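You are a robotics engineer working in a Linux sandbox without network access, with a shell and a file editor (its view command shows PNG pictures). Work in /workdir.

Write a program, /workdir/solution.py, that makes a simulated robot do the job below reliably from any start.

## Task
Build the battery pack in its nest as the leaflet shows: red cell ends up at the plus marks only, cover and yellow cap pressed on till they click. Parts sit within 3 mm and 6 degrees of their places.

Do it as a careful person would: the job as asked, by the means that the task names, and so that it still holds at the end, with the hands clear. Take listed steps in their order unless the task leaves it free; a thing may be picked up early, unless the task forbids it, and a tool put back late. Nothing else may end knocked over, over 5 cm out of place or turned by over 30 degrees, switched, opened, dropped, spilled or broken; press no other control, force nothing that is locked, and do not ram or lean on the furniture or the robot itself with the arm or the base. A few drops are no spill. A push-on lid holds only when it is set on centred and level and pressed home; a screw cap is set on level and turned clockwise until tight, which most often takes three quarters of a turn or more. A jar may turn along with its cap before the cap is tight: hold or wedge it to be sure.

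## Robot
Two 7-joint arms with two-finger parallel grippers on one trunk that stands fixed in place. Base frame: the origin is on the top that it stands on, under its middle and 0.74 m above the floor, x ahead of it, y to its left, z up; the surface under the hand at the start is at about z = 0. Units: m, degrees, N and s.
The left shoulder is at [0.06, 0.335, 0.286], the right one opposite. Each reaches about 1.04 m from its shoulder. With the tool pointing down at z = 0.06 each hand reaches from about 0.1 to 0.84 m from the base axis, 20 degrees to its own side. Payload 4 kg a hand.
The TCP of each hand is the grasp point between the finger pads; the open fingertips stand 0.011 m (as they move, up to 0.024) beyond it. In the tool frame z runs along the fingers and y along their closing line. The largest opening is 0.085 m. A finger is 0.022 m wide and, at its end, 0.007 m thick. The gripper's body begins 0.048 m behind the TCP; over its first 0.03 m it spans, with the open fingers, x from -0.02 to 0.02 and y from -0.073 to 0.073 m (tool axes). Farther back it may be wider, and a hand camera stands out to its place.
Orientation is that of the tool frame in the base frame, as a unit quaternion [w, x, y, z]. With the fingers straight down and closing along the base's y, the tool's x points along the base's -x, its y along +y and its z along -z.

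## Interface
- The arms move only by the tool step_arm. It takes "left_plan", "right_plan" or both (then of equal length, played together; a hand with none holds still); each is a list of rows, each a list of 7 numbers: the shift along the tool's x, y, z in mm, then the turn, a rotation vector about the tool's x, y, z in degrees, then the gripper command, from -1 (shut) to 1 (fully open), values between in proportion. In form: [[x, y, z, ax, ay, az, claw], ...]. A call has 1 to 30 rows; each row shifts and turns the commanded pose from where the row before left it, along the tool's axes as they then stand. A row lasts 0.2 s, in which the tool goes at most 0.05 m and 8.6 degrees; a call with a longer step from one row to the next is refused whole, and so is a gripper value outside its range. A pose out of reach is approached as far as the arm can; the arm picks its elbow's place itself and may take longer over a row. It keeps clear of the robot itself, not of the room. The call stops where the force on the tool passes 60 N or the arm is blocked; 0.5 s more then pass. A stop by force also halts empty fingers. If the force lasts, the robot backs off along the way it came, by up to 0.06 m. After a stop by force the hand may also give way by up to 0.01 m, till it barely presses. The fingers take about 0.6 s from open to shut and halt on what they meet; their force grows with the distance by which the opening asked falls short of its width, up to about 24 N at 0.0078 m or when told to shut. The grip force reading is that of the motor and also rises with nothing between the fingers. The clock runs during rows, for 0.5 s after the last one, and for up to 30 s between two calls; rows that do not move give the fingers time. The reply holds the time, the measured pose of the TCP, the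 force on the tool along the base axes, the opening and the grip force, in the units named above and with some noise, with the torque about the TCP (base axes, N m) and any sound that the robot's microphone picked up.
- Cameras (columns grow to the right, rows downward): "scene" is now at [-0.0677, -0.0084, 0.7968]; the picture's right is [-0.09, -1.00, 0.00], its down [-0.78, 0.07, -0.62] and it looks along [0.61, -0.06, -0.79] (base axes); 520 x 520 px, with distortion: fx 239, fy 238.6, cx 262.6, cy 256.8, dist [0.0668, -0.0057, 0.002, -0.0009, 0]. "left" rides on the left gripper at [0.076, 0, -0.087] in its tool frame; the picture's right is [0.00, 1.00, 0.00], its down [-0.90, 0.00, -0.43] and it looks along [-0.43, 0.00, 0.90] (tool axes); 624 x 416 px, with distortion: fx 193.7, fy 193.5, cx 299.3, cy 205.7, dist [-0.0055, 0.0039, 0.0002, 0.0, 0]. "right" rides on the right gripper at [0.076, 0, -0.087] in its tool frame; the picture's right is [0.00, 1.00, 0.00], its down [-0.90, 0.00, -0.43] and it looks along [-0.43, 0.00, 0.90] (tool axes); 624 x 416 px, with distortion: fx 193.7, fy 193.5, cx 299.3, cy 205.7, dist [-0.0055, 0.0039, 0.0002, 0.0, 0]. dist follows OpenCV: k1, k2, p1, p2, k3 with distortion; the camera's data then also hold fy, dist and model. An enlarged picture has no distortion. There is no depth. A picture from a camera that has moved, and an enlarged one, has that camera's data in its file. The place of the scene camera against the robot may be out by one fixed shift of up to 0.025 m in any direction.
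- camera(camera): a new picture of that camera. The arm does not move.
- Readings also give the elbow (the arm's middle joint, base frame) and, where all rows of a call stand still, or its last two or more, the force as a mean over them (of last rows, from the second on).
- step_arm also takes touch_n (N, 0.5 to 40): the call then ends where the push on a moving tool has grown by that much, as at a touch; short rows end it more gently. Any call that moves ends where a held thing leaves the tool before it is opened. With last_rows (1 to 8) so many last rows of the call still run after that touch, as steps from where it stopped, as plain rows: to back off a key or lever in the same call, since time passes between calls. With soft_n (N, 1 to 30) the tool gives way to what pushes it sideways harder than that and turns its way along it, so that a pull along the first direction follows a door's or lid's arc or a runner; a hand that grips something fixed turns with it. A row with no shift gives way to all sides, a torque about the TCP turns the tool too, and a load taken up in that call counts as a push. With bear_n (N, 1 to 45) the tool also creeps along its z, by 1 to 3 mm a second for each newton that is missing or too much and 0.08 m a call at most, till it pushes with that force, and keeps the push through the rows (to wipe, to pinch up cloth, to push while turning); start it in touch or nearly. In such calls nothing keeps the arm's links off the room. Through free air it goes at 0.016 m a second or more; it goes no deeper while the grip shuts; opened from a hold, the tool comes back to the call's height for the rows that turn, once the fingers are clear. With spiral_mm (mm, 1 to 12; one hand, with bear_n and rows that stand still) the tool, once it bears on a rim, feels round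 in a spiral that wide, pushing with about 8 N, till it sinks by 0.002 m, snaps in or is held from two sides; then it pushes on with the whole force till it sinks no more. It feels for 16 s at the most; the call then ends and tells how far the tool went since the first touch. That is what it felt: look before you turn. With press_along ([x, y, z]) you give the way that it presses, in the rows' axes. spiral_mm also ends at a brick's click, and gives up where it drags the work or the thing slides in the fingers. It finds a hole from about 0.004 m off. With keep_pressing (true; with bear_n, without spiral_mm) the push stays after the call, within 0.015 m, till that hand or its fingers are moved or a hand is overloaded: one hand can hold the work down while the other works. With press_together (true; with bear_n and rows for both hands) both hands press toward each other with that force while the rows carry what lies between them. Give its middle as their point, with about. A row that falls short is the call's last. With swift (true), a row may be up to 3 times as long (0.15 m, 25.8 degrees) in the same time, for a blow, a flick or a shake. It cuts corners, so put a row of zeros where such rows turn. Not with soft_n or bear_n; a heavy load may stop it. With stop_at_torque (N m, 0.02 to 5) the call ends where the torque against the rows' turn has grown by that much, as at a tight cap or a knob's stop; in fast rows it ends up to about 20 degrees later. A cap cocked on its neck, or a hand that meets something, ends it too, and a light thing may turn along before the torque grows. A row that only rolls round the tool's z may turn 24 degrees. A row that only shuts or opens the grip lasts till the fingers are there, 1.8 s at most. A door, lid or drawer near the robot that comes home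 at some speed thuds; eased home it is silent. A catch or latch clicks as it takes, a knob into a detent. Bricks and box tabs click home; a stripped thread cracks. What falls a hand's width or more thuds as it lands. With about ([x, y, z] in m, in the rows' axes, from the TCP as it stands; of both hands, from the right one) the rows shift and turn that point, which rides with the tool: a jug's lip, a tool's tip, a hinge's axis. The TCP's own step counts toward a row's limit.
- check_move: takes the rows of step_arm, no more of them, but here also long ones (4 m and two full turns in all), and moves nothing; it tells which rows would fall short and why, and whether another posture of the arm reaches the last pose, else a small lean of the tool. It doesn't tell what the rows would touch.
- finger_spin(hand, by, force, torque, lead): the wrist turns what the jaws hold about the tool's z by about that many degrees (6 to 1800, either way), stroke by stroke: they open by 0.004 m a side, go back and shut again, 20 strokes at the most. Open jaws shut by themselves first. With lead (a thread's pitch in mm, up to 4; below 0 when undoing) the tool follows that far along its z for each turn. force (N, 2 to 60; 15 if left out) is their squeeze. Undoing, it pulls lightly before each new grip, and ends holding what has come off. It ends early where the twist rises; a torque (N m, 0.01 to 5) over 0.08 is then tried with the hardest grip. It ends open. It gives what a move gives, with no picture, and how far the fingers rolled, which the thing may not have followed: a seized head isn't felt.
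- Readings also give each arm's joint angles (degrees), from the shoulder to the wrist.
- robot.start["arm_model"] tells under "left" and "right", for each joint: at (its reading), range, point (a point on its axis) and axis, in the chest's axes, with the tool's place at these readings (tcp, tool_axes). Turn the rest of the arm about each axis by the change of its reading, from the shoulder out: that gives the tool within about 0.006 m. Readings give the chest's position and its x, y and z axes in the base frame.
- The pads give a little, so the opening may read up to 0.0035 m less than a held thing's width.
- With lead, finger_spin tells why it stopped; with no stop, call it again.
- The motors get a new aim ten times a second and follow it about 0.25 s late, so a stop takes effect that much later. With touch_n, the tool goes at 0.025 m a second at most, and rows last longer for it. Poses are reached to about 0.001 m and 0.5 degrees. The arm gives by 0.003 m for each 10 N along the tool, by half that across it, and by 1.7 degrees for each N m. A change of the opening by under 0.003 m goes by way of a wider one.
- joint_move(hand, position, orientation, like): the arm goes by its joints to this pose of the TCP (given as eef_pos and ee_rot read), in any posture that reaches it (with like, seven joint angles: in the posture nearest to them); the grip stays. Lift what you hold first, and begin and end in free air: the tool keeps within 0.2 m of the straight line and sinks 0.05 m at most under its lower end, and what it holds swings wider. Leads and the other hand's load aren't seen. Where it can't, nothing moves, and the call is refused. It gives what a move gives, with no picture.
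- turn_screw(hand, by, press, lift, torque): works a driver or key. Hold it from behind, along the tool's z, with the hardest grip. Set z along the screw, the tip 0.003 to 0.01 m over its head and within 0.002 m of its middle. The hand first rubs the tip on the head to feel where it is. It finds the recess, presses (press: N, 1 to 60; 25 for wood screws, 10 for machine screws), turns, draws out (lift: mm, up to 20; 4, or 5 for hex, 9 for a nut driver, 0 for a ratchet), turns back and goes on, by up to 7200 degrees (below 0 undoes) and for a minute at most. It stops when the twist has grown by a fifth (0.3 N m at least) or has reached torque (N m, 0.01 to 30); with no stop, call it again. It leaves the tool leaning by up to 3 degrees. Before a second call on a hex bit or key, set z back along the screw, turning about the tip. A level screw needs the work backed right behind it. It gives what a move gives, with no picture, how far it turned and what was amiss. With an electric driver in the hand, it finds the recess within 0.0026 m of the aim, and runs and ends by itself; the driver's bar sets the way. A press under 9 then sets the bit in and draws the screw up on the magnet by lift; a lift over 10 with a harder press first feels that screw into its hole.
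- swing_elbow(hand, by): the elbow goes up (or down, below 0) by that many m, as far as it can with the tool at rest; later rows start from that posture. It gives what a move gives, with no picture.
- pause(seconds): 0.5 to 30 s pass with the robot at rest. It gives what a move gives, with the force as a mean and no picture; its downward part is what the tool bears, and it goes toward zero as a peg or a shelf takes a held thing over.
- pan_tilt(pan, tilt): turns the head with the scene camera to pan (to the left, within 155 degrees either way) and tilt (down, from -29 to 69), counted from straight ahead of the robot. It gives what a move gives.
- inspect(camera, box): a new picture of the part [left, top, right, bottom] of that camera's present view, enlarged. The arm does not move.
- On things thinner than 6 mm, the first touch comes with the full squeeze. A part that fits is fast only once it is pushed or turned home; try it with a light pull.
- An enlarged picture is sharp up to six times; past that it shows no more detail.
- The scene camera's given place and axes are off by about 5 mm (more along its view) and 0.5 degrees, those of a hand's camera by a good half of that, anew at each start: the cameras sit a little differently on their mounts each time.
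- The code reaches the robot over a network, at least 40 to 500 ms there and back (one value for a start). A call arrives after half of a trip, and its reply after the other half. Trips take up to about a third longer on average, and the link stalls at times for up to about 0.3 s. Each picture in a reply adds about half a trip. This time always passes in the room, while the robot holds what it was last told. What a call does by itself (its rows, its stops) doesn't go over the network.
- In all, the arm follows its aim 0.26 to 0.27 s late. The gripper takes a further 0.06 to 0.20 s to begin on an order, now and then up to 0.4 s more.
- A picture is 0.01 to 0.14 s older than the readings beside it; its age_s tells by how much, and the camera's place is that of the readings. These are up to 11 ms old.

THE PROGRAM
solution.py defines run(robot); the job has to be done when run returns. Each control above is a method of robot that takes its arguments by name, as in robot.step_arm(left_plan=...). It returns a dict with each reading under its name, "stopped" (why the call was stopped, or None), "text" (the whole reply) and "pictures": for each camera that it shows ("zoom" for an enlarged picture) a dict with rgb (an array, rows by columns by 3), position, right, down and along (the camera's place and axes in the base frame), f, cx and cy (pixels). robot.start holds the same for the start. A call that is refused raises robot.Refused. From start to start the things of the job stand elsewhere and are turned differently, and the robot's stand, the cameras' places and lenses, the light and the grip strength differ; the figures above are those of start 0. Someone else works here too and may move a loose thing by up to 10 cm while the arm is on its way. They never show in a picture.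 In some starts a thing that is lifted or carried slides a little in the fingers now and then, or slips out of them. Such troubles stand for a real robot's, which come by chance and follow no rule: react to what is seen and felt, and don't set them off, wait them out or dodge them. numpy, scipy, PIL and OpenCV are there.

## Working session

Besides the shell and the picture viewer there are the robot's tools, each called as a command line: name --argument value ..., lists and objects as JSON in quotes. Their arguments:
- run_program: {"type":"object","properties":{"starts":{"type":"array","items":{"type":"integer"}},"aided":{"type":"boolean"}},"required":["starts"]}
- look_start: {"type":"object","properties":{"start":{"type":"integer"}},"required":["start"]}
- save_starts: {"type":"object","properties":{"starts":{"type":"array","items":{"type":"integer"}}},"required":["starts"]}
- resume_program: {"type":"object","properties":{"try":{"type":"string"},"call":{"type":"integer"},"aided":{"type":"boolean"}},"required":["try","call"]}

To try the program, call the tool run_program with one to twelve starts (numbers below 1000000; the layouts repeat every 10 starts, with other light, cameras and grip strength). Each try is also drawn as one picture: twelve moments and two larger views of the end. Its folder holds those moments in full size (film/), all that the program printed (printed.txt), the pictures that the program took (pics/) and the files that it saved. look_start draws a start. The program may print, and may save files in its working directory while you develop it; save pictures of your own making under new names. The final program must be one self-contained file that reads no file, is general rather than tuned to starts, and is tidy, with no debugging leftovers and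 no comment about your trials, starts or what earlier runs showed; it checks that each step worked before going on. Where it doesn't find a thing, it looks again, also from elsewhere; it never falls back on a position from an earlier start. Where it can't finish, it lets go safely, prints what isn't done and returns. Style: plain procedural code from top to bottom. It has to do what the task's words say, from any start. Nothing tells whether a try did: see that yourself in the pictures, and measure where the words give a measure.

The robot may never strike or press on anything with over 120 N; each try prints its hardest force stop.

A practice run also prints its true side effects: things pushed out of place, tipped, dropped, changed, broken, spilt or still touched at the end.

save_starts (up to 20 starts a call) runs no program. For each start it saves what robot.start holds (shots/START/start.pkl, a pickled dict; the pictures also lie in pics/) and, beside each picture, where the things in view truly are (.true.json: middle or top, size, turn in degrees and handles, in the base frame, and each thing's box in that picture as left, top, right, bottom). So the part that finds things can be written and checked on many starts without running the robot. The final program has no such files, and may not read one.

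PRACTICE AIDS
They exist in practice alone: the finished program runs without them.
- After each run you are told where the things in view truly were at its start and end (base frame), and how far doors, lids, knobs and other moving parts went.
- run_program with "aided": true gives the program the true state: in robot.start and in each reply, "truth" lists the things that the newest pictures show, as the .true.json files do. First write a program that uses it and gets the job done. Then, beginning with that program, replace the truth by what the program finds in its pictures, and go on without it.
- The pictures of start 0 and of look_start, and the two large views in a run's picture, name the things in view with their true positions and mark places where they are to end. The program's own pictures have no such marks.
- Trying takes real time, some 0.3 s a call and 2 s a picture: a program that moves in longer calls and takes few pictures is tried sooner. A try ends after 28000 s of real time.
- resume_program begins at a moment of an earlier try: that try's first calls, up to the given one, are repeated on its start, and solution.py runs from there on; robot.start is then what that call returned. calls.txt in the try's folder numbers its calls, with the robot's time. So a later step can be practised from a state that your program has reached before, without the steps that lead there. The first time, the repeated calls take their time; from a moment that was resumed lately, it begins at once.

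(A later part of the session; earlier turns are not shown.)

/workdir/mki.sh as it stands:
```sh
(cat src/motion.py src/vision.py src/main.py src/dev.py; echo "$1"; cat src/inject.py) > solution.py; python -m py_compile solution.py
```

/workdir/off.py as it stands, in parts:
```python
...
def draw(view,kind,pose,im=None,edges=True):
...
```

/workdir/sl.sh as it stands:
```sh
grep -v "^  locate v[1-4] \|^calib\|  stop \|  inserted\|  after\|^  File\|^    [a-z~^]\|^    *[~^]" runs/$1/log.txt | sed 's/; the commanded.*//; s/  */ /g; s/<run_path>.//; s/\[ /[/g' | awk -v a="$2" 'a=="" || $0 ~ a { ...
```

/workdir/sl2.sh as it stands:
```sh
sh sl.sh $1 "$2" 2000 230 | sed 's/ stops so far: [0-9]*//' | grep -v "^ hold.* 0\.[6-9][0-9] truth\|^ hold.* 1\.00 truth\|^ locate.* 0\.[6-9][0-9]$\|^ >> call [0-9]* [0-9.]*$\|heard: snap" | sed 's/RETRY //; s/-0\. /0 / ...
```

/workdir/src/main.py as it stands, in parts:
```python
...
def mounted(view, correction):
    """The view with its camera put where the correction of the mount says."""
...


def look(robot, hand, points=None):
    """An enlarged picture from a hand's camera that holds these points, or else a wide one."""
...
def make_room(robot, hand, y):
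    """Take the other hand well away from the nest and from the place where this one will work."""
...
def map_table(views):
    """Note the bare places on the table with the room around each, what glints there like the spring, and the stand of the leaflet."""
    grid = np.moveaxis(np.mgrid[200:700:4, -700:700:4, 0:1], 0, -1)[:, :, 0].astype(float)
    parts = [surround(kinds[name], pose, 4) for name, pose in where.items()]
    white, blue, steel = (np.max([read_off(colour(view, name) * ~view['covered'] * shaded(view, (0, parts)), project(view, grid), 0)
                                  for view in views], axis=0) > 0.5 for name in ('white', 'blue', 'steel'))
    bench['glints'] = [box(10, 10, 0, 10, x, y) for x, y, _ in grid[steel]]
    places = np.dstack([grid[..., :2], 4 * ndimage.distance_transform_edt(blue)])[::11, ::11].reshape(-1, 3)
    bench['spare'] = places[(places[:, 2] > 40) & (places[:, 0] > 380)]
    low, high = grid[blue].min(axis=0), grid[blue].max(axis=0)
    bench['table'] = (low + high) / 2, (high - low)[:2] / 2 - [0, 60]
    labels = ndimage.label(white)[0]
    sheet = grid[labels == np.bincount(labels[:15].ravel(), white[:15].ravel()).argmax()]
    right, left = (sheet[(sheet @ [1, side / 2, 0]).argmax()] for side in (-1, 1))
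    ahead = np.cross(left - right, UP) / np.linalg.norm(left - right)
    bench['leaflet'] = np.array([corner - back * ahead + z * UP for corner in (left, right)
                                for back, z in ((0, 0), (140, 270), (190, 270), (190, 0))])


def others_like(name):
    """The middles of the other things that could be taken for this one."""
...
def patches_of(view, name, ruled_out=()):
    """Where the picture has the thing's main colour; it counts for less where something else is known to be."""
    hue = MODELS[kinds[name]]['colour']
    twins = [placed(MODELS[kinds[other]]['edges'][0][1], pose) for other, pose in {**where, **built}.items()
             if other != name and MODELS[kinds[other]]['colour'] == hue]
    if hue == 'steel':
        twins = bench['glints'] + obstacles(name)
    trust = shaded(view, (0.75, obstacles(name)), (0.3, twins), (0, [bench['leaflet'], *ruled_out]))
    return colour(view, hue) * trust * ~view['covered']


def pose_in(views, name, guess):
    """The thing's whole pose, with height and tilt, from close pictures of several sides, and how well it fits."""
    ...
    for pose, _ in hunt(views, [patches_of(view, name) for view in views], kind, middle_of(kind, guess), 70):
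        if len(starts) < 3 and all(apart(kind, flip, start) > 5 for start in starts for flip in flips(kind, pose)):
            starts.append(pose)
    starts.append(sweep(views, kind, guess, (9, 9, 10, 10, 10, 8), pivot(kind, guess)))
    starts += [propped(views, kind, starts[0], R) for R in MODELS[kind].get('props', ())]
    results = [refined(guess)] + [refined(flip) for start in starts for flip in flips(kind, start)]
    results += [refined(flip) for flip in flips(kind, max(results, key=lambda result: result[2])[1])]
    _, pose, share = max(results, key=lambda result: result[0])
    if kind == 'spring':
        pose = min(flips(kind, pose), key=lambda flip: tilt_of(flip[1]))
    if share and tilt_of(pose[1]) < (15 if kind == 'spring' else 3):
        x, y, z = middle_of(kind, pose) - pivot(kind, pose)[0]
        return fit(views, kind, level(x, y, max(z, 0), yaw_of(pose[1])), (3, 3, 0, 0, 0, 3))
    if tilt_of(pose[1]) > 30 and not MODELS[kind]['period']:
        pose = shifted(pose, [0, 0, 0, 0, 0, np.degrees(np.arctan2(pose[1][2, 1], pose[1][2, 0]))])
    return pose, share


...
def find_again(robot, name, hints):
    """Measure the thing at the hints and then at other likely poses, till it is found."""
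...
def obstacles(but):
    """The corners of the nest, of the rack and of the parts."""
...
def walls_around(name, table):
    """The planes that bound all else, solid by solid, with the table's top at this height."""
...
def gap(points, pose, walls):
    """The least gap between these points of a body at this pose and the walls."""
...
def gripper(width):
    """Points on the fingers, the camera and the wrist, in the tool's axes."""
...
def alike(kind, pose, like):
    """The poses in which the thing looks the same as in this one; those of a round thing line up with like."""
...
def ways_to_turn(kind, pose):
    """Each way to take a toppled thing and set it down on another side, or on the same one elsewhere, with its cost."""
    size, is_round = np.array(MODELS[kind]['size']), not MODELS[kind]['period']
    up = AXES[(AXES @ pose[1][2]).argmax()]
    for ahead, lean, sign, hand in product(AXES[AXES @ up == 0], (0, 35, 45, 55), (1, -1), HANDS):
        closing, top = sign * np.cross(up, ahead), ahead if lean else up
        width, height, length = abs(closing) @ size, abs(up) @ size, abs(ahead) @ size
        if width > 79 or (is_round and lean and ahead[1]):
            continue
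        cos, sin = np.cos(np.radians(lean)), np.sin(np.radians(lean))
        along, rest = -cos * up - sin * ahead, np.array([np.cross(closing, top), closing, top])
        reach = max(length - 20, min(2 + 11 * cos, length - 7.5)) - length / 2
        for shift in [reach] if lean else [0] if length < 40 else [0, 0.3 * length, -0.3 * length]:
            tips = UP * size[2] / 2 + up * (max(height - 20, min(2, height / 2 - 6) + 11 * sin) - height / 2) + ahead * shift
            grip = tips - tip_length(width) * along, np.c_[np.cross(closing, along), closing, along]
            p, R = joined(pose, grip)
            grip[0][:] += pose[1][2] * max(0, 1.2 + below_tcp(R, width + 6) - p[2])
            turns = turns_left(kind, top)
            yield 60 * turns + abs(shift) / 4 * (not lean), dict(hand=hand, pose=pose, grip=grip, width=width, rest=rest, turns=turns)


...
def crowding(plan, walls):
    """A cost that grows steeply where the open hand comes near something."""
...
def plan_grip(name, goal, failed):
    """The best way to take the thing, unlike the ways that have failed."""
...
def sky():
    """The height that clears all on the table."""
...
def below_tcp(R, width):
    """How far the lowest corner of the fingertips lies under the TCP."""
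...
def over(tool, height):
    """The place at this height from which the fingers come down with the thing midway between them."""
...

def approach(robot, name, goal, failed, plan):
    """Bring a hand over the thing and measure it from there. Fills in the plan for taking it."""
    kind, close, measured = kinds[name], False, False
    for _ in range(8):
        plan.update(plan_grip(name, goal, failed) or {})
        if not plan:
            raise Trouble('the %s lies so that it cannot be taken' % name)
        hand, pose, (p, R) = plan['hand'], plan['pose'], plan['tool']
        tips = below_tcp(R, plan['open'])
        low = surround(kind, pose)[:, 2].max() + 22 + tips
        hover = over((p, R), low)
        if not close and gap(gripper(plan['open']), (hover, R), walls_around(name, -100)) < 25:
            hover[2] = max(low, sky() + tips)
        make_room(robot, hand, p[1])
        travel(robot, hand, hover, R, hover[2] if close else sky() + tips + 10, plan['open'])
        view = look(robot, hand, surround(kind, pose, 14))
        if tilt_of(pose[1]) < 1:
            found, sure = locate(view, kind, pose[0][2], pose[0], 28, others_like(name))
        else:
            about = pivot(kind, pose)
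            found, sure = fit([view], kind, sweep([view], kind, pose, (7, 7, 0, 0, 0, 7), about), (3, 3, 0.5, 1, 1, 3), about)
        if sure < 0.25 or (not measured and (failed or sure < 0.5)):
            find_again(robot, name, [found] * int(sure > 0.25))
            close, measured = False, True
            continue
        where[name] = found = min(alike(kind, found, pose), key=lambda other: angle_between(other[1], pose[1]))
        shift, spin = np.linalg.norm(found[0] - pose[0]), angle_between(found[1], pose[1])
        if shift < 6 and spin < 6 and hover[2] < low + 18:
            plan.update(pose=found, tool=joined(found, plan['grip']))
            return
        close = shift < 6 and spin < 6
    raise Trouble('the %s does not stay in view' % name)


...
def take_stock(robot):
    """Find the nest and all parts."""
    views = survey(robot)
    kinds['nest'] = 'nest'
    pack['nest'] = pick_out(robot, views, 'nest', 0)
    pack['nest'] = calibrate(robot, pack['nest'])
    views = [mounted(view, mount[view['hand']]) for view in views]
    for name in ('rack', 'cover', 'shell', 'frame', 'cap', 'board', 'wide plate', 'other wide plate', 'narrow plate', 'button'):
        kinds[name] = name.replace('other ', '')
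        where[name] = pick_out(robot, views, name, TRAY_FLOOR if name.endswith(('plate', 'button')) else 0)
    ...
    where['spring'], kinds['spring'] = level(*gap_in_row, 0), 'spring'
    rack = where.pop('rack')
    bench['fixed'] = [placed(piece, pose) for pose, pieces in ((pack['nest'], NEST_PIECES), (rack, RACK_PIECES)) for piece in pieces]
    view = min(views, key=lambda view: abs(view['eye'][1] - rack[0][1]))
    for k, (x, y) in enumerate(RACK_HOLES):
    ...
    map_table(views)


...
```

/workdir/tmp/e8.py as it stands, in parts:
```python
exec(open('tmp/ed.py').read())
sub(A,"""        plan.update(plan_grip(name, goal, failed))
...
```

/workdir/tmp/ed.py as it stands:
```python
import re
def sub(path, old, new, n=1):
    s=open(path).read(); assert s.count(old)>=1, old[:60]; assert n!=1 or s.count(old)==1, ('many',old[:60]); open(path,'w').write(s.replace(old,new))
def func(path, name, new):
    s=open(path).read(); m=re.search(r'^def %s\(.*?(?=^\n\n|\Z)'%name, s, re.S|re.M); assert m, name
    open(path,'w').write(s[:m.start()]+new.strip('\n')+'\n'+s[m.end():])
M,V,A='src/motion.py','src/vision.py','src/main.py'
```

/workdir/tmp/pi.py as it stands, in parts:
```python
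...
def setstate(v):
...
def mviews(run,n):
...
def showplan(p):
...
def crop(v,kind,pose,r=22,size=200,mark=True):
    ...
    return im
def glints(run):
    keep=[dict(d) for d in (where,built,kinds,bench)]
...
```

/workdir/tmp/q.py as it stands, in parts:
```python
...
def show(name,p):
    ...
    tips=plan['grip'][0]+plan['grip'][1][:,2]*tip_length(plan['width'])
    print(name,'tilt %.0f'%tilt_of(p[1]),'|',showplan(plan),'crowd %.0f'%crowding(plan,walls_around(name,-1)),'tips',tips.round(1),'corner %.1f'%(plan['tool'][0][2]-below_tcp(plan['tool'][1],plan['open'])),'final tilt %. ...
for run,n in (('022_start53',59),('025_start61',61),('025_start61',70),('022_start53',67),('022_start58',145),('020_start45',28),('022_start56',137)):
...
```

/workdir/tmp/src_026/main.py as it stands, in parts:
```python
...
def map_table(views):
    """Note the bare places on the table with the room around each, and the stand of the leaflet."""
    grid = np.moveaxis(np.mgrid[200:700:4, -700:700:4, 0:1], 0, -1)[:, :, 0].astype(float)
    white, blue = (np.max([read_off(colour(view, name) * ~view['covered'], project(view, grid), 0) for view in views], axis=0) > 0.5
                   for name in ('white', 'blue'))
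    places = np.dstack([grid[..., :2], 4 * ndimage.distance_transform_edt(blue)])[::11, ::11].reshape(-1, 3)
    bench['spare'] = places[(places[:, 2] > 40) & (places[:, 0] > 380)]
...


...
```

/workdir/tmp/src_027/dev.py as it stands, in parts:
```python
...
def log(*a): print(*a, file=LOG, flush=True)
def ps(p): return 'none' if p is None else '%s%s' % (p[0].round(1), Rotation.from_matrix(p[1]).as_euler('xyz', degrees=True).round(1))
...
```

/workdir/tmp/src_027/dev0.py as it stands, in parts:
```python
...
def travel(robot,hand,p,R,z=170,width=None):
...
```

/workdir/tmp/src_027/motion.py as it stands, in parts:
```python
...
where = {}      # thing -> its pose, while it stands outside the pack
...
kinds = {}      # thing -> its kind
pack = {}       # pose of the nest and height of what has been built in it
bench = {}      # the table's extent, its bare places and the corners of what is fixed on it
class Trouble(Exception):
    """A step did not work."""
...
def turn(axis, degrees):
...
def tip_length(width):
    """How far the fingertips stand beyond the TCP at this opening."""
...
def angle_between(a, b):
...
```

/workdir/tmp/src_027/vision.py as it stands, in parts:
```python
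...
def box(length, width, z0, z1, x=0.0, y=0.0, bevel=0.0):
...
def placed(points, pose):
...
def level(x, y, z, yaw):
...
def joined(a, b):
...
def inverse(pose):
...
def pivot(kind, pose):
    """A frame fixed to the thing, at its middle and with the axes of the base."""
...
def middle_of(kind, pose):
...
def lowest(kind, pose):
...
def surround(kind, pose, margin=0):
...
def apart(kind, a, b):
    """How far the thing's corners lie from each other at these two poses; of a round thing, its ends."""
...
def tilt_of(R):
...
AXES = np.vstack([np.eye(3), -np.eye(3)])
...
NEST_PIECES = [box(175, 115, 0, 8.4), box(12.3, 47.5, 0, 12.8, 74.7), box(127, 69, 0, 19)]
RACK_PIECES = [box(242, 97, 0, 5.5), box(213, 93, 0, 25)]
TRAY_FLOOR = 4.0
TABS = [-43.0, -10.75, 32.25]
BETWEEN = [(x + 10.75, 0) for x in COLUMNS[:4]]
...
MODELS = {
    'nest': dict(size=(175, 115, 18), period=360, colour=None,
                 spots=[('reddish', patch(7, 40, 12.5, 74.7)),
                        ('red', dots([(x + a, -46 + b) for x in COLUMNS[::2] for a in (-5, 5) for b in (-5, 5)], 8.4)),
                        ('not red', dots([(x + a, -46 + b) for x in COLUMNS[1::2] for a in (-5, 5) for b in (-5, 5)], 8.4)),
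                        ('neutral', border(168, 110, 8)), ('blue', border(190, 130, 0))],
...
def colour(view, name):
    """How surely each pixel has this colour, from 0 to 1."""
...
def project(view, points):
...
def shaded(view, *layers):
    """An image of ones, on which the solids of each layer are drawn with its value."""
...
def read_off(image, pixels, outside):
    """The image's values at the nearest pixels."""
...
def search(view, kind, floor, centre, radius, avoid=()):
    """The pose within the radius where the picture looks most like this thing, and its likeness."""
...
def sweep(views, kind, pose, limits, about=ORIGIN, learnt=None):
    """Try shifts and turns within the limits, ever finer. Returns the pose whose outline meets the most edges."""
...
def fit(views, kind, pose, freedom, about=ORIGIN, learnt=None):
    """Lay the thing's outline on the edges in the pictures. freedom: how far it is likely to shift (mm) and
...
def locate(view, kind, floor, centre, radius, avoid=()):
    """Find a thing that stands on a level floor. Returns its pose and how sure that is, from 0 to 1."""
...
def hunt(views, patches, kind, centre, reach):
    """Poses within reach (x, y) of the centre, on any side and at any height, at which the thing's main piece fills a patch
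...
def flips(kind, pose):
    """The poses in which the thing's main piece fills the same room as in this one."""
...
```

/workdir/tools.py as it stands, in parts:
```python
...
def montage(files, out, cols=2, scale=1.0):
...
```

```bash
cd /workdir; for s in 0 1 2 3 4 5 6 9; do echo "== $s"; grep "TOPPLE [OF]\|rest [0-9]\|leant\|Error" runs/027_start$s/log.txt | sed 's/grip.*lean/lean/; s/psi [-0-9]*//' | tr '\n' ';' | sed 's/  */ /g'; echo; done; sh sl2.sh 027_start3 "TOPPLE spring" 30;  sh sl2.sh 027_start4 "TOPPLE spring" 30
```

```text
== 0
TOPPLE OK narrow plate; picked left lean 30 rest 169; picked left lean 55 rest 62;TOPPLE OK board;TOPPLE OK spring; picked right lean 55 rest 42;TOPPLE OK other wide plate;
== 1
 picked right lean 55 rest 42;TOPPLE OK other wide plate; picked right lean 55 rest 42;TOPPLE OK wide plate;TOPPLE OK narrow plate;TOPPLE OK spring;
== 2
TOPPLE OK wide plate;TOPPLE OK narrow plate; picked left lean 45 rest 44;TOPPLE OK other wide plate;TOPPLE OK board;
== 3
TOPPLE OK narrow plate;TOPPLE FAILED spring the spring could not be set in; picked left lean 45 rest 52;TOPPLE OK other wide plate; picked left lean 45 rest 169; picked left lean 55 rest 62;TOPPLE OK board;
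== 4
TOPPLE OK other wide plate;TOPPLE OK spring;TOPPLE OK narrow plate;TOPPLE OK wide plate;
== 5
TOPPLE OK spring;TOPPLE OK other wide plate;TOPPLE OK wide plate;TOPPLE OK board;
== 6
TOPPLE OK board;TOPPLE OK wide plate; picked left lean 14 rest 52;TOPPLE OK narrow plate;TOPPLE OK spring;
== 9
 picked left lean 55 rest 0;TOPPLE OK spring;TOPPLE OK other wide plate; picked left lean 30 rest 169; picked left lean 55 rest 62;TOPPLE OK board; picked left lean 30 rest 60;TOPPLE OK wide plate;
TOPPLE spring
 locate v26 spring [534.4 241.6 4 ][0 0 0] 0.46
 measure v30 spring [534.4 241.6 4 ][0 0 0] -> [536 243 4.7][0 0 -47.5] tilt 0 share 0.69 truth wide bus plate [7 -50 1.3] tilt 0 yaw 98.0
 picked left psi 180 grip [4 0 28] held [-4.2 0 27.9] w 10.7 f 29.9 lean 0 
 INJECT topple spring [0.1 0 -31 ][0 88 -0]
spring call 98 t 242.8
 locate v34 spring [526.6 -39.4 -0.9][0 0 0] 0.00
 hunt v35 spring [573 -60.5 -0.7][-1.3 2.4 83.6] 0.54
 measure v39 spring [573 -60.5 -0.7][-1.3 2.4 83.6] -> [576.1 -64.8 5.9][0 -89.8 -46.7] tilt 90 share 0.55 truth narrow bus plate [-11 142.4 6.1] tilt 0 yaw 90.0
 go_home right [-4 77 -76 24 18 113 98]
 go_home right [6 75 -45 15 3 118 -74]
 go_home right [-2 72 -47 24 -7 112 103]
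 go_home left [-20 46 -62 111 -18 -8 40]
 hunt v44 spring [572.6 -59.9 -0.6][-0.3 -0.9 -160.6] 0.61
 measure v48 spring [572.6 -59.9 -0.6][-0.3 -0.9 -160.6] -> [568.1 -56.5 5.9][0 -87.6 132.4] tilt 88 share 0.56 truth narrow bus plate [-11.2 142.9 5.9] tilt 0 yaw 90.0
 Trouble: the fingers did not close on the spring call 145
 go_home right [1 74 -55 18 3 118 102]
 go_home right [8 63 -10 26 -28 114 -67]
 hunt v51 spring [487.1 -125.2 1.4][13.9 13.6 70.1] 0.42
 measure v55 spring [487.1 -125.2 1.4][13.9 13.6 70.1] -> [486.3 -122.7 5.6][0 -82.3 138.6] tilt 82 share 0.47 truth pack cell [17.3 -89.4 32.6] tilt 180 yaw 90.0
 Trouble: the fingers did not close on the spring call 172
 go_home right [-16 55 -58 63 9 93 106]
 measure v62 spring [487.4 -120.8 5.3][0.4 -81.6 132.7] -> [486.9 -120.6 6.3][0 -84.8 124.9] tilt 85 share 0.56 truth pack cell [17.7 -90.5 32.2] tilt 180 yaw 90.0
 Trouble: the fingers did not close on the spring call 194
 go_home right [-24 61 -66 66 6 90 95]
 go_home right [1 41 -7 69 -26 92 -58]
 hunt v66 spring [550.5 25.6 12.3][-167.2 26.4 -54.7] 0.42
 measure v70 spring [550.5 25.6 12.3][-167.2 26.4 -54.7] -> [543.9 29.6 5.9][0 -87.6 159 ] tilt 88 share 0.49 truth narrow bus plate [11.5 54.6 5.8] tilt 0 yaw 90.0
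 Trouble: the fingers met something beside the spring call 219
 go_home left [82 25 49 128 -17 -18 -2]
TOPPLE spring
 picked left psi 180 grip [4 0 28] held [-4.5 0 28.1] w 10.7 f 20.7 lean 0 
 INJECT topple spring [0 0 -31][-88 0 0]
spring call 73 t 178.3
 locate v23 spring [533.1 330 -0.9][0 0 0] 0.00
 hunt v24 spring [554.8 258.5 0.9][3.7 8.3 102.8] 0.62
 measure v28 spring [554.8 258.5 0.9][3.7 8.3 102.8] -> [554.6 259 0.1][0 0 -57.1] tilt 0 share 0.91 truth wide bus plate [-5.6 -140 5.9] tilt 0 yaw 91.0
 Trouble: the fingers met something beside the spring call 91
 measure v35 spring [554.4 258.9 0.1][0 0 0] -> [554.6 259 0 ][0 0 -0.8] tilt 0 share 0.92 truth wide bus plate [-5.6 -140 6 ] tilt 0 yaw 91.0
 Trouble: the fingers met something beside the spring call 108
 measure v42 spring [554.6 258.9 0 ][0 0 0] -> [554.5 259 0 ][0 0 -36.4] tilt 0 share 0.92 truth wide bus plate [-5.5 -140 6 ] tilt 0 yaw 91.0
 Trouble: the fingers met something beside the spring call 125
 measure v49 spring [554.7 258.9 0 ][0 0 0] -> [554.5 259.1 0.1][0 0 -1.5] tilt 0 share 0.96 truth wide bus plate [-5.5 -140.1 5.9] tilt 0 yaw 91.0
 Trouble: the fingers met something beside the spring call 143
 measure v56 spring [554.6 259 0.1][0 0 0] -> [554.6 259 0.2][0 0 -2.8] tilt 0 share 0.89 truth wide bus plate [-5.6 -140 5.8] tilt 0 yaw 91.0
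 Trouble: the fingers met something beside the spring call 160
 measure v63 spring [554.3 259.2 0.2][0 0 0] -> [554.6 259.1 0.3][0 0 17.5] tilt 0 share 0.94 truth wide bus plate [-5.6 -140.1 5.7] tilt 0 yaw 91.0
 picked left psi 90 grip [4 0 28] held [4.8 0 26.6] w 10.8 f 20.8 lean 0 
TOPPLE OK spring
TOPPLE narrow plate
 locate v68 narrow plate [550.3 5.7 4 ][0 0 90.6] 1.00
 picked left psi 180 grip [0 0 30.3] held [0.5 0 30.5] w 1.6 f 15.1 lean 0 
 INJECT topple narrow plate [0 0 -47.5][-88 0 0]
narrow plate call 202 t 480.9
 picked left psi 179 grip [0 0 30.3] held [0.9 0 29.8] w 1.6 f 13.7 lean 0 
TOPPLE OK narrow plate
TOPPLE wide plate
 locate v76 wide plate [548.5 118.4 4 ][0 0 90.7] 0.57
 picked left psi 181 grip [0 0 30.3] held [0.2 0 30.1] w 1.6 f 14.3 lean 0 
 INJECT topple wide plate [0 0 -47.5][-88 0 0]
```

```bash
cd /workdir; cat > tmp/a.py <<'E'
exec(open('tmp/pi.py').read())
for run in ['027_start%d'%k for k in (0,1,2,3,4,5,6,9)]:
    v=lv(run,13); setstate(v); st=dict(where)
    L=open('runs/%s/log.txt'%run).read(); m=re.search(r"'left': array\((.*?)\), 'right': array\((.*?)\)",L); mt={'left':np.array(eval(m[1])),'right':np.array(eval(m[2]))}
    V=[lv(run,k) for k in (1,2)]; V=[mounted(x,mt[x['hand']]) for x in V]
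    a,b=st['narrow plate'][0],st['button'][0]; yaw=np.degrees(np.arctan2(*(b-a)[1::-1])); c=(a+b)/2
    best=None
    for Ln in range(256,300,4):
      for W in (104,108,112,116,120):
        MODELS['tray']=dict(size=(Ln,W,10),period=180,edges=[('warm',box(Ln,W,0,10))])
        p=level(c[0],c[1],0,yaw); p=sweep(V,'tray',p,(6,4,0,0,0,1)); p,s=fit(V,'tray',p,(3,3,0,0,0,1))
        if best is None or s>best[0]: best=(s,Ln,W,p)
    print(run,'len %.1f'%np.linalg.norm(b-a),'%.2f'%best[0],best[1:3],ps(joined(inverse(level(c[0],c[1],0,yaw)),best[3])),flush=True)
    if run.endswith('2'): break
MODELS['tray']['edges']=[('warm',box(best[1],best[2],0,10))]
montage([draw(v,'tray',best[3],edges=False) for v in V],'tmp/m.png',2,1)
E
timeout 570 python tmp/a.py
```

```text
027_start0 len 205.0 0.83 (284, 108) [-2.5 -2.3  0. ] [0. 0. 0.]
027_start1 len 204.4 0.92 (280, 112) [-2.9 -0.1  0. ] [0.  0.  0.1]
027_start2 len 204.6 0.88 (284, 112) [-3.6  0.8  0. ] [ 0.   0.  -0.4]
```

View /workdir/tmp/m.png

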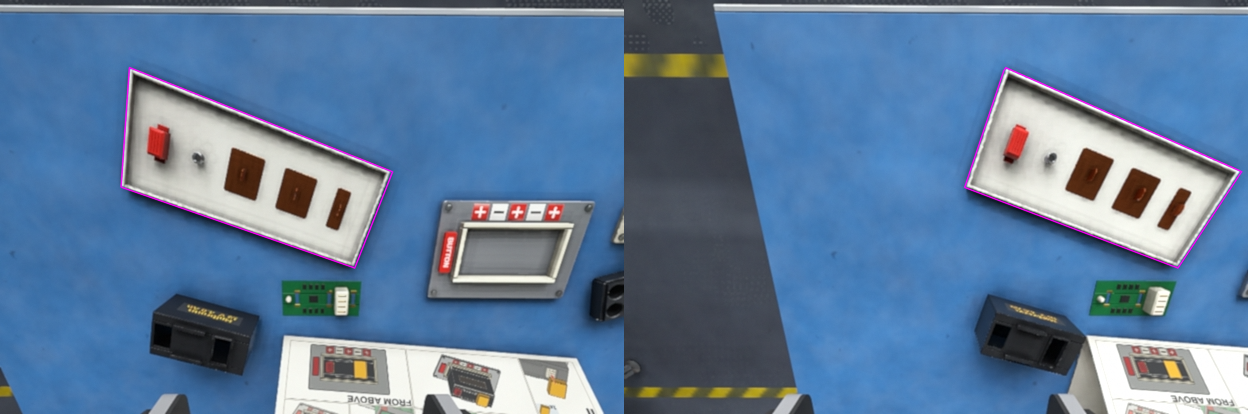

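```bash
cd /workdir; sh sl.sh 027_start4 "TOPPLE spring" 16 200 | grep "stop\|locate"; sh sl.sh 027_start3 "^spring call" 60 200 | grep -v "go_home\|^ measure"| cut -c1-170 | head -40; cat > tmp/a.py <<'E'
exec(open('tmp/pi.py').read())
ims=[]
for n in (40,41,42,43,49,50,56,57,58,63,64,71):
    v=lv('027_start3',n); setstate(v); p=where['spring']
    im=crop(v,'spring',p,30,300); cv2.putText(im,'%d %s lean %.0f'%(n,v['hand'],tilt_of(-v['tool'][1])),(2,14),0,0.5,(255,255,0),1); ims.append(im)
montage(ims,'tmp/m.png',4,1)
E
timeout 570 python tmp/a.py
```

```text
 locate v20 spring [547.7 169.1 4. ][0. 0. 0.] 0.71
 locate v21 spring [547.4 169.1 4. ][0. 0. 0.] 0.94
 locate v23 spring [533.1 330. -0.9][0. 0. 0.] 0.00
 locate v29 spring [554.7 258.9 0.1][0. 0. 0.] 0.97
 locate v30 spring [554.2 258.6 0.1][0. 0. 0.] 0.85
 locate v31 spring [554.4 258.9 0.1][0. 0. 0.] 0.90
 locate v36 spring [554.2 259. 0. ][0. 0. 0.] 0.95
 locate v37 spring [554.2 259.2 0. ][0. 0. 0.] 0.93
spring call 98 t 242.8
 locate v34 spring [526.6 -39.4 -0.9][0. 0. 0.] 0.00
 hunt v35 spring [573. -60.5 -0.7][-1.3 2.4 83.6] 0.54
 RETRY measure v39 spring [573. -60.5 -0.7][-1.3 2.4 83.6] -> [576.1 -64.8 5.9][-0. -89.8 -46.7] tilt 90 share 0.55 truth narrow bus plate [-11. 142.4 6.1] tilt 0 yaw 90.
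 hunt v44 spring [572.6 -59.9 -0.6][-0.3 -0.9 -160.6] 0.61
 RETRY measure v48 spring [572.6 -59.9 -0.6][-0.3 -0.9 -160.6] -> [568.1 -56.5 5.9][0. -87.6 132.4] tilt 88 share 0.56 truth narrow bus plate [-11.2 142.9 5.9] tilt 0 yaw
 RETRY Trouble: the fingers did not close on the spring call 145
 hunt v51 spring [487.1 -125.2 1.4][13.9 13.6 70.1] 0.42
 RETRY measure v55 spring [487.1 -125.2 1.4][13.9 13.6 70.1] -> [486.3 -122.7 5.6][0. -82.3 138.6] tilt 82 share 0.47 truth pack cell [17.3 -89.4 32.6] tilt 180 yaw 90.0
 RETRY Trouble: the fingers did not close on the spring call 172
 RETRY measure v62 spring [487.4 -120.8 5.3][0.4 -81.6 132.7] -> [486.9 -120.6 6.3][-0. -84.8 124.9] tilt 85 share 0.56 truth pack cell [17.7 -90.5 32.2] tilt 180 yaw 90.
 RETRY Trouble: the fingers did not close on the spring call 194
 hunt v66 spring [550.5 25.6 12.3][-167.2 26.4 -54.7] 0.42
 RETRY measure v70 spring [550.5 25.6 12.3][-167.2 26.4 -54.7] -> [543.9 29.6 5.9][0. -87.6 159. ] tilt 88 share 0.49 truth narrow bus plate [11.5 54.6 5.8] tilt 0 yaw 90
 RETRY Trouble: the fingers met something beside the spring call 219
 RETRY measure v77 spring [544.7 30.1 5.8][-76.8 -82.9 -126.6] -> [543.7 29.5 5.6][-0. -88.3 160. ] tilt 88 share 0.51 truth narrow bus plate [11.6 54.5 6.2] tilt 0 yaw 9
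 RETRY Trouble: the fingers met something beside the spring call 244
 RETRY measure v84 spring [544.5 30.1 5.7][-73.5 -84.6 -125.3] -> [543.8 29.5 5.4][0. -88.1 159.8] tilt 88 share 0.49 truth narrow bus plate [11.5 54.6 6.4] tilt 0 yaw 90
 RETRY Trouble: the fingers met something beside the spring call 269
 RETRY measure v91 spring [543.4 30. 5.2][-77.7 -83.6 -122.7] -> [544. 29.7 6. ][-0. -86.9 157.7] tilt 87 share 0.50 truth narrow bus plate [11.4 54.5 5.7] tilt 0 yaw 90.
 RETRY Trouble: the fingers did not close on the spring call 293
 hunt v94 spring [534.8 27. -0.3][-3.5 6.1 -35.8] 0.41
 RETRY measure v98 spring [534.8 27. -0.3][-3.5 6.1 -35.8] -> [529.6 27.1 5.2][0. -79.9 -166.8] tilt 80 share 0.52 truth narrow bus plate [25.7 53.5 5.7] tilt 0 yaw 90.0
 RETRY Trouble: the fingers met something beside the spring call 317
 RETRY measure v105 spring [529.3 27.7 5.3][6. -79.8 -174.5] -> [529.5 26.7 4.5][0. -77.9 -174.3] tilt 78 share 0.48 truth narrow bus plate [25.7 54.7 6.3] tilt 0 yaw 90.
 RETRY Trouble: the fingers met something beside the spring call 343
 RETRY measure v113 spring [529.7 26.8 4.4][32.5 -74.2 161.6] -> [529.5 27.4 4.9][0. -80.1 -166.5] tilt 80 share 0.58 truth narrow bus plate [26.7 52.2 6. ] tilt 0 yaw 90
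 RETRY Trouble: the fingers did not close on the spring call 365
TOPPLE FAILED spring the spring could not be set in
TOPPLE other wide plate
 locate v116 wide plate [553.5 122.4 4. ][0. 0. 99.] 0.73
 locate v117 wide plate [553.8 122.4 4. ][0. 0. 99.1] 1.00
 locate v118 wide plate [553.4 122.4 4. ][0. 0. 98.9] 0.65
 picked left psi 189 grip [0. 0. 30.3] held [1.1 0. 30.9] w 1.6 f 23.1 lean 0 
 INJECT topple other wide plate [0. 0. -47.5][-65. -0. 0.]
other wide plate call 386 t 1040.0
 locate v120 wide plate [570.2 -10.4 0. ][0. 0. 44.8] 0.30
 RETRY measure v124 other wide plate [570.2 -10.4 0. ][0. 0. 44.8] -> [573.2 -19.8 13.1][-180. -38.4 45.3] tilt 142 share 1.00 truth wide bus plate [-0.7 0.3 0.1] tilt 14
 picked left psi 225 grip [16.3 0. -1.4] held [0.8 0. 15.9] w 45.2 f 30.2 lean 45 rest 52
 hold v127 [0.1 0. -0.1] [-0.1 -0.1 -0.1] 0.63 truth-est [0.5 0.1 -1.9] tilt 53
```

View /workdir/tmp/m.png

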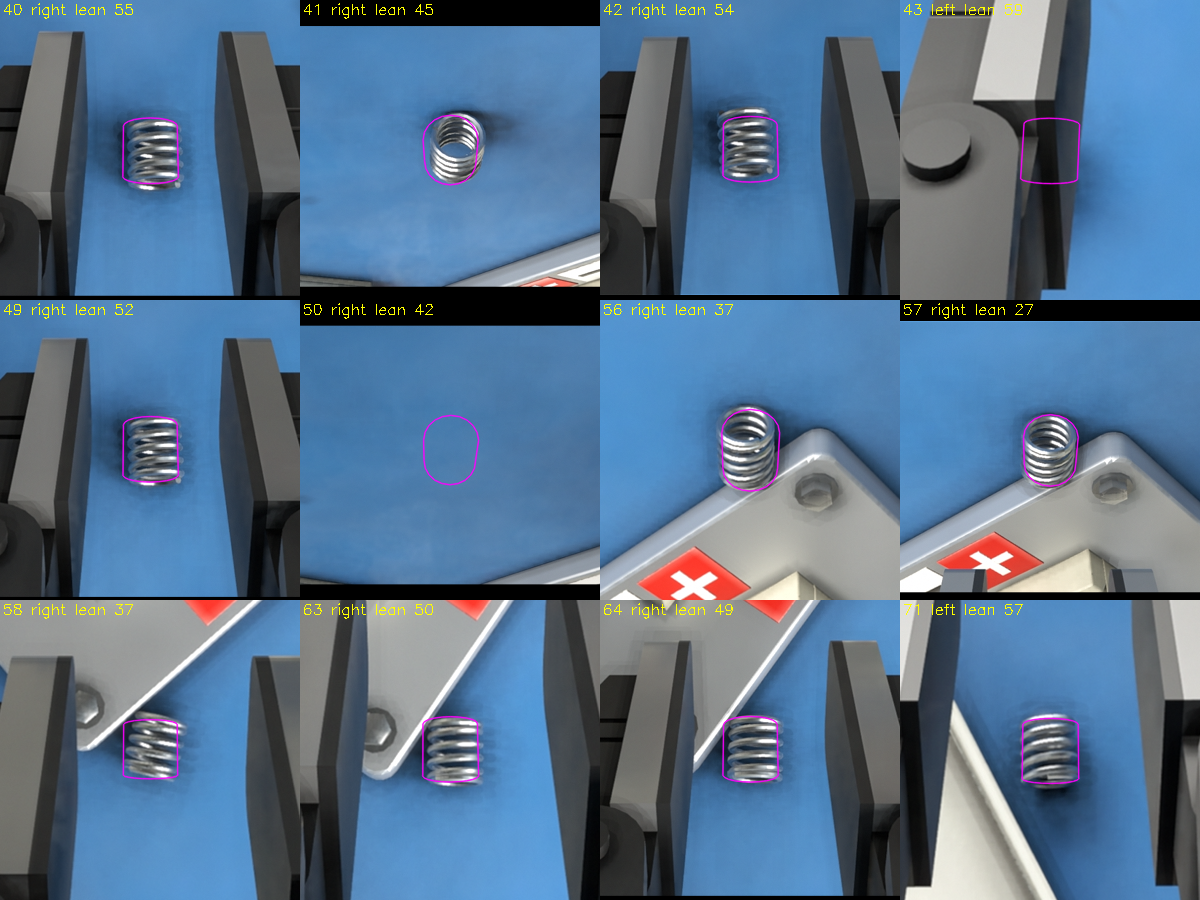

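```bash
cd /workdir; ls runs/027_start3 | grep -v "^[vm][0-9]"; sed -n 138,147p runs/027_start3/calls.txt | cut -c1-260; for r in 026_start2 026_start9 027_start9; do sh sl2.sh $r "^spring call" 9 | cut -c1-150; done
```

```text
calls.txt
film
film.png
log.txt
pics
printed.txt
solution.py
138 367.6 s inspect
139 371.3 s step_arm
140 371.6 s inspect
141 379.7 s step_arm
142 380.0 s inspect
143 382.1 s step_arm
144 384.0 s step_arm
145 385.6 s step_arm
146 387.2 s step_arm
147 390.6 s step_arm
spring call 42 t 103.9
 locate v16 spring [526.2 48.9 -0.9][0 0 0] 0.00
 hunt v17 spring [503.7 -2.4 -1 ][-7.7 1 -19.9] 0.60
 measure v21 spring [503.7 -2.4 -1 ][-7.7 1 -19.9] -> [503.9 -1.5 11.8][180 -4.4 6.4] tilt 176 share 0.75 truth narrow bus plate [-32.4 160.5 6.2] til
 picked right psi 188 grip [11.8 0 -15.2] held [-1.1 0 19.3] w 11.0 f 24.7 lean 31 rest 90
 set_down [556.2 -44.2 5.3][-45 -90 0] got [-0.3 -0.1 6.6]
 go_home right [-4 77 -80 31 20 109 96]
 go_home left [22 22 -11 120 28 -18 -16]
 measure v29 spring [556 -46.3 5.3][0.8 -89.5 -52.8] -> [556 -46.1 6.2][0 -88.5 -47.4] tilt 89 share 0.53 truth pack cell [-44 -174.3 32.6] tilt 180 y
spring call 43 t 102.8
 locate v16 spring [489.8 331.4 -0.9][0 0 0] 0.00
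 hunt v17 spring [514.4 237.4 12.2][162.5 -28.8 116.8] 0.54
 measure v21 spring [514.4 237.4 12.2][162.5 -28.8 116.8] -> [513.6 237.3 5.9][0 -89.2 -95.6] tilt 89 share 0.66 truth wide bus plate [-1.2 -134.3 6 ]
 picked left psi 83 grip [18.1 0 24.6] held [-0.7 0 30.2] w 11.2 f 37.8 lean 54 rest 0
 hold v24 [0.1 0 0.1] [0 0.2 0 ] 0.43 truth-est [5.3 -203.8 -24.7] tilt 0
 set_down [508 312 -0.9][0 0 -0] got [1.3 -0.6 3.3]
 picked left psi 180 grip [4 0 28] held [3.8 0 27.9] w 10.8 f 37.9 lean 0 
TOPPLE OK spring
spring call 42 t 101.6
 locate v16 spring [509.6 283.8 -0.9][0 0 0] 0.35
 measure v20 spring [509.6 283.8 -0.9][0 0 0] -> [506.5 278.3 6.1][0 -89.5 -87.3] tilt 90 share 0.59 truth wide bus plate [6.8 -175.3 5.8] tilt 0 yaw 
 picked left psi 83 grip [20.8 -0.7 24.6] held [-2.4 -0.7 31 ] w 11.2 f 37.8 lean 55 rest 0
 hold v25 [0.1 0.1 0 ] [-0.1 0.1 0.1] 0.46 truth-est [5.7 -203.1 -24.6] tilt 0
 set_down [508 312 -0.9][0 0 -0] got [1.5 -1.1 3.8]
 picked left psi 180 grip [4 0 28] held [4.7 0 28.2] w 10.9 f 37.1 lean 0 
TOPPLE OK spring
TOPPLE other wide plate
```

```bash
cd /workdir; cat > tmp/a.py <<'E'
exec(open('tmp/pi.py').read())
run='026_start5'; v=lv(run,13); setstate(v); st=dict(where)
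V=[lv(run,k) for k in (44,45,46,47,107,108,109,110,118,119,120,121)]
for x in V: x['solids']=x['solids'][:6]
a,b=st['narrow plate'][0],st['button'][0]; yaw=np.degrees(np.arctan2(*(b-a)[1::-1])); c=(a+b)/2; o=level(c[0],c[1],0,yaw)
res=[]
for H in (10,12,14,16,18):
  for Ln in (278,280,282):
    for W in (108,110,112):
        MODELS['tray']=dict(size=(Ln,W,H),period=180,edges=[('warm',box(Ln,W,0,H))])
        p=joined(o,level(-3,0,0,0)); p=sweep(V,'tray',p,(3,3,0,0,0,1)); p,s=fit(V,'tray',p,(3,3,0,0,0,1)); res.append((round(s,2),H,Ln,W,ps(joined(inverse(o),p))))
print(sorted(res)[-4:])
E
timeout 570 python tmp/a.py; grep "stop " runs/027_start4/log.txt | head -12
```

```text
[(np.float64(0.66), 12, 282, 110, '[-4.4  0.6  0. ] [ 0.   0.  -0.2]'), (np.float64(0.67), 14, 282, 110, '[-4.7 -0.1  0. ] [ 0.   0.  -0.2]'), (np.float64(0.68), 14, 282, 112, '[-4.7 -1.1  0. ] [ 0.   0.  -0.2]'), (np.float64(0.69), 14, 282, 108, '[-4.7  0.9  0. ] [ 0.   0.  -0.2]')]
    stop 57 [550.4  57.5  34.4] [-0.6, -0.3, 0.0] w 0.0017
    stop 91 [550.1 258.2  36.2] [-1.1, 0.1, 0.7] w 0.0199
    stop 108 [551.6 262.1  36.2] [0.0, 0.0, 0.5] w 0.0202
    stop 125 [557.7 258.5  36.1] [-0.1, 0.4, 0.5] w 0.0201
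    stop 143 [551.7 255.9  35.9] [0.0, -0.1, 0.5] w 0.0207
    stop 160 [557.  255.5  36.1] [-0.6, 1.8, 1.2] w 0.0198
    stop 186 [549.5 169.8  30.3] [-0.8, 0.2, 0.3] w 0.0108
    stop 218 [550.3   6.5  33.3] [0.9, 0.0, 0.0] w 0.0016
    stop 249 [552.1 119.2  32.8] [-0.1, -0.4, 1.0] w 0.0017
```

```bash
cd /workdir; python - <<'E'
exec(open('tmp/ed.py').read())
sub(V,"TRAY_FLOOR = 4.0\n","TRAY_PIECES = [rim for side in (-1, 1) for rim in (box(284, 6, 0, 14, -3.5, 53 * side), box(6, 112, 0, 14, 139 * side - 3.5))]\nTRAY_FLOOR = 4.0\n")
sub(A,'''    """Note the bare places on the table with the room around each, what glints there like the spring, and the stand of the leaflet."""
    grid = np.moveaxis(np.mgrid[200:700:4, -700:700:4, 0:1], 0, -1)[:, :, 0].astype(float)
    parts = [surround(kinds[name], pose, 4) for name, pose in where.items()]
    white, blue, steel = (np.max([read_off(colour(view, name) * ~view['covered'] * shaded(view, (0, parts)), project(view, grid), 0)
                                  for view in views], axis=0) > 0.5 for name in ('white', 'blue', 'steel'))
    bench['glints'] = [box(10, 10, 0, 10, x, y) for x, y, _ in grid[steel]]
''','''    """Note the bare places on the table with the room around each, and the stand of the leaflet."""
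    grid = np.moveaxis(np.mgrid[200:700:4, -700:700:4, 0:1], 0, -1)[:, :, 0].astype(float)
    white, blue = (np.max([read_off(colour(view, name) * ~view['covered'], project(view, grid), 0) for view in views], axis=0) > 0.5
                   for name in ('white', 'blue'))
''')
sub(A,'''    if hue == 'steel':
        twins = bench['glints'] + obstacles(name)
    trust = shaded(view, (0.75, obstacles(name)), (0.3, twins), (0, [bench['leaflet'], *ruled_out]))
''','''    trust = shaded(view, (0.35 if hue == 'steel' else 0.75, obstacles(name)), (0.3, twins), (0, [bench['leaflet'], *ruled_out]))
''')
sub(A,'''    rack = where.pop('rack')
    bench['fixed'] = [placed(piece, pose) for pose, pieces in ((pack['nest'], NEST_PIECES), (rack, RACK_PIECES)) for piece in pieces]
''','''    rack, first, last = where.pop('rack'), where['narrow plate'][0], where['button'][0]
    tray = level(*(first + last)[:2] / 2, 0, np.degrees(np.arctan2(*(last - first)[1::-1])))
    bench['fixed'] = [placed(piece, pose) for pose, pieces in ((pack['nest'], NEST_PIECES), (rack, RACK_PIECES), (tray, TRAY_PIECES))
                      for piece in pieces]
''')
sub(A,"min(2 + 11 * cos, length - 7.5)) - length / 2","min(2 + 11 * cos, length - (10 if height < 12 else 7.5))) - length / 2")
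sub(A,"max(0, 1.2 + below_tcp(R, width + 6) - p[2])","max(0, floor + 1.2 + below_tcp(R, width + 6) - p[2])")
sub(A,"""    up = AXES[(AXES @ pose[1][2]).argmax()]
    for ahead, lean""","""    up, floor = AXES[(AXES @ pose[1][2]).argmax()], max(0, lowest(kind, pose) - 1)
    for ahead, lean""")
sub(A,'''    if kind == 'spring':
        pose = min(flips(kind, pose), key=lambda flip: tilt_of(flip[1]))
''','''    if kind == 'spring':
        pose = min(flips(kind, pose), key=lambda flip: tilt_of(flip[1]))
        if tilt_of(pose[1]) > 70:
            R = turn('z', np.degrees(np.arctan2(*pose[1][1::-1, 2]))) @ turn('y', 90)
            pose = middle_of(kind, pose) - middle_of(kind, (0, R)), R
''')
func(A,'approach','''def approach(robot, name, goal, failed, plan):
    """Bring a hand over the thing and measure it from there. Fills in the plan for taking it."""
    kind, close, measured = kinds[name], False, False
    for _ in range(8):
        if not close:
            plan.update(plan_grip(name, goal, failed) or {})
        if not plan:
            raise Trouble('the %s lies so that it cannot be taken' % name)
        hand, pose, (p, R) = plan['hand'], plan['pose'], plan['tool']
        tips = below_tcp(R, plan['open'])
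        low = surround(kind, pose)[:, 2].max() + 22 + tips
        hover = over((p, R), low)
        if not close and gap(gripper(plan['open']), (hover, R), walls_around(name, -100)) < 25:
            hover[2] = max(low, sky() + tips)
        make_room(robot, hand, p[1])
        travel(robot, hand, hover, R, hover[2] if close else sky() + tips + 10, plan['open'])
        view = look(robot, hand, surround(kind, pose, 14))
        if tilt_of(pose[1]) < 1:
            found, sure = locate(view, kind, pose[0][2], pose[0], 28, others_like(name))
        else:
            about = pivot(kind, pose)
            found, sure = fit([view], kind, sweep([view], kind, pose, (7, 7, 0, 0, 0, 7), about), (3, 3, 0, 0, 0, 3), about)
        if sure < 0.25 or (not measured and (failed or sure < 0.5)):
            find_again(robot, name, [found] * int(sure > 0.25))
            close, measured = False, True
            continue
        where[name] = found = min(alike(kind, found, pose), key=lambda other: angle_between(other[1], pose[1]))
        plan.update(pose=found, tool=joined(found, plan['grip']))
        close = apart(kind, found, pose) < 7
        if close and hover[2] < low + 18:
            return
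    raise Trouble('the %s does not stay in view' % name)
''')
E
grep -n "def glints" -A6 tmp/pi.py | head -2; python - <<'E'
s=open('/workdir/tmp/pi.py').read(); s=s[:s.index('def glints')]+'''def addtray(run):
    keep=[dict(d) for d in (where,built,kinds,bench)]
    st=lv(run,13)['state'][0]; first,last=st['narrow plate'][0],st['button'][0]
    for d,s in zip((where,built,kinds,bench),keep): d.clear(); d.update(s)
    tray = level(*(first + last)[:2] / 2, 0, np.degrees(np.arctan2(*(last - first)[1::-1])))
    bench['fixed']=bench['fixed'][:5]+[placed(p,tray) for p in TRAY_PIECES]
'''; open('/workdir/tmp/pi.py','w').write(s)
E
cat > tmp/a.py <<'E'
exec(open('tmp/pi.py').read())
for run,sets in (('026_start5',([17],[28],[29,30,31,32],[39],[40,41,42,43],[92],[106])),('026_start0',([54],[93])),('027_start3',([66],[94]))):
  for ns in sets:
    V=[lv(run,n) for n in ns]; setstate(V[-1]); addtray(run); t=time.time(); ro=[]; o=[]
    for _ in range(3):
        f=hunt(V,[patches_of(v,'spring',ro) for v in V],'spring',*bench['table']); o.append('%s %.2f'%(middle_of('spring',f[0][0]).round(),f[0][1])); ro.append(surround('spring',f[0][0],4))
    print(run,ns,o,'%.0fs'%(time.time()-t))
K='spring'
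for run,n in (('027_start3',39),('027_start3',55),('027_start3',70),('027_start3',98),('027_start4',28),('026_start9',21)):
    V,name,g,r=mviews(run,n); addtray(run); p,s=pose_in(V,name,g); where[name]=p; plan=plan_grip(name,joined(pack['nest'],level(43,0,83,0)),[])
    tips=plan['grip'][0]+plan['grip'][1][:,2]*tip_length(plan['width'])
    print(run,n,middle_of(K,p).round(1),'tilt %.0f %.2f'%(tilt_of(p[1]),s),showplan(plan),'crowd %.0f'%crowding(plan,walls_around(name,-1)),'tips',tips.round(1),'corner %.1f'%(plan['tool'][0][2]-below_tcp(plan['tool'][1],plan['open'])))
E
timeout 570 python tmp/a.py
```

```text
29:def glints(run):
30-    keep=[dict(d) for d in (where,built,kinds,bench)]
026_start5 [17] ['[550.  22.   6.] 0.80', '[607. 219.   8.] 0.36', '[605. 237.   8.] 0.34'] 1s
026_start5 [28] ['[528. -64.   6.] 0.49', '[606. 224.   6.] 0.29', '[609. 247.   6.] 0.34'] 1s
026_start5 [29, 30, 31, 32] ['[510. 445.   8.] 0.40', '[529. -67.   6.] 0.33', '[596. 306.   7.] 0.26'] 4s
026_start5 [39] ['[ 442. -317.    9.] 0.21', '[ 382. -131.    6.] 0.20', '[ 379. -109.    7.] 0.22'] 1s
026_start5 [40, 41, 42, 43] ['[511. 442.   8.] 0.42', '[528. -67.   5.] 0.36', '[593. 330.   6.] 0.29'] 4s
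026_start5 [92] ['[510. 446.   6.] 0.31', '[606. 218.   7.] 0.28', '[610. 232.   9.] 0.34'] 1s
026_start5 [106] ['[528. -66.   5.] 0.43', '[510. 442.   6.] 0.37', '[607. 218.   8.] 0.33'] 1s
026_start0 [54] ['[571. -59.   5.] 0.47', '[570.  53.   8.] 0.38', '[581. 188.   6.] 0.36'] 1s
026_start0 [93] ['[571. -58.   6.] 0.57', '[516. 291.   6.] 0.27', '[472.  54.   5.] 0.24'] 1s
027_start3 [66] ['[550.  28.   7.] 0.58', '[ 314. -376.    8.] 0.26', '[ 316. -424.    9.] 0.23'] 1s
027_start3 [94] ['[535.  28.   5.] 0.54', '[507. 281.   6.] 0.44', '[609.  59.   7.] 0.38'] 1s
027_start3 39 [572.  -60.4   5.9] tilt 90 0.55 right lean 55 tw 127 w 10 strain 1 top [0 0 1] end [552. -40.   5.] lean 35 strain 1 crowd 22 tips [ 4.3 -0.   2. ] corner 1.3
027_start3 55 [ 490.8 -126.6    6.5] tilt 90 0.47 left lean 55 tw 10 w 10 strain 0 top [0 0 1] end [ 552. -128.    5.] lean 35 strain 1 crowd 113 tips [ 3.9 -0.   2. ] corner 1.5
027_start3 70 [549.4  27.5   6. ] tilt 90 0.49 left lean 55 tw 21 w 10 strain 0 top [0 0 1] end [508. 400.   5.] lean 35 strain 0 crowd 127 tips [ 4.1 -0.   2. ] corner 1.3
027_start3 98 [535.   27.3   5.4] tilt 65 0.43 right lean 30 tw -28 w 10 strain 0 top [0 0 1] end [552. -40.   5.] lean 35 strain 1 crowd 160 tips [3.1 0.  2.1] corner 1.2
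027_start4 28 [554.6 259.    6.1] tilt 0 0.91 left lean 15 tw -92 w 10 strain 1  crowd 0 tips [4.  0.  6.3] corner 3.8
026_start9 21 [514.3 243.3   6.2] tilt 90 0.66 left lean 55 tw -119 w 10 strain 1 top [0 0 1] end [508. 312.   5.] lean 35 strain 0 crowd 84 tips [4. 0. 2.] corner 1.3
```

```bash
cd /workdir; python - <<'E'
exec(open('tmp/ed.py').read())
sub(A,"for shift in [reach] if lean else [0] if length < 40 else [0, 0.3 * length, -0.3 * length]:","for shift in [reach] if lean else max(8, 0.3 * length) * np.array([0, 1, -1]):")
E
sed -i 's/^for run,sets in (.*/for run,sets in ():/' tmp/a.py; timeout 570 python tmp/a.py;  sh mki.sh "SALT=4; P_BUILD=0; P_DROP=0; N_TOPPLE=4; NAMES=['spring']*4"; cp -r src tmp/src_028
```

```text
027_start3 39 [572.  -60.4   5.9] tilt 90 0.55 right lean 55 tw 127 w 10 strain 1 top [0 0 1] end [552. -40.   5.] lean 35 strain 1 crowd 22 tips [ 4.3 -0.   2. ] corner 1.3
027_start3 55 [ 490.8 -126.6    6.5] tilt 90 0.47 left lean 55 tw 10 w 10 strain 0 top [0 0 1] end [ 552. -128.    5.] lean 35 strain 1 crowd 113 tips [ 3.9 -0.   2. ] corner 1.5
027_start3 70 [549.4  27.5   6. ] tilt 90 0.49 left lean 55 tw 21 w 10 strain 0 top [0 0 1] end [508. 400.   5.] lean 35 strain 0 crowd 127 tips [ 4.1 -0.   2. ] corner 1.3
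027_start3 98 [535.   27.3   5.4] tilt 65 0.43 left lean 25 tw -49 w 12 strain 0 top [1 0 0] end [552. -40.   5.] lean 0 strain 0 crowd 116 tips [ 1.2 -8.   9.4] corner 1.2
027_start4 28 [554.6 259.    6.1] tilt 0 0.91 left lean 15 tw -92 w 10 strain 1  crowd 0 tips [4.  0.  6.3] corner 3.8
026_start9 21 [514.3 243.3   6.2] tilt 90 0.66 left lean 55 tw -119 w 10 strain 1 top [0 0 1] end [508. 312.   5.] lean 35 strain 0 crowd 84 tips [4. 0. 2.] corner 1.3
```

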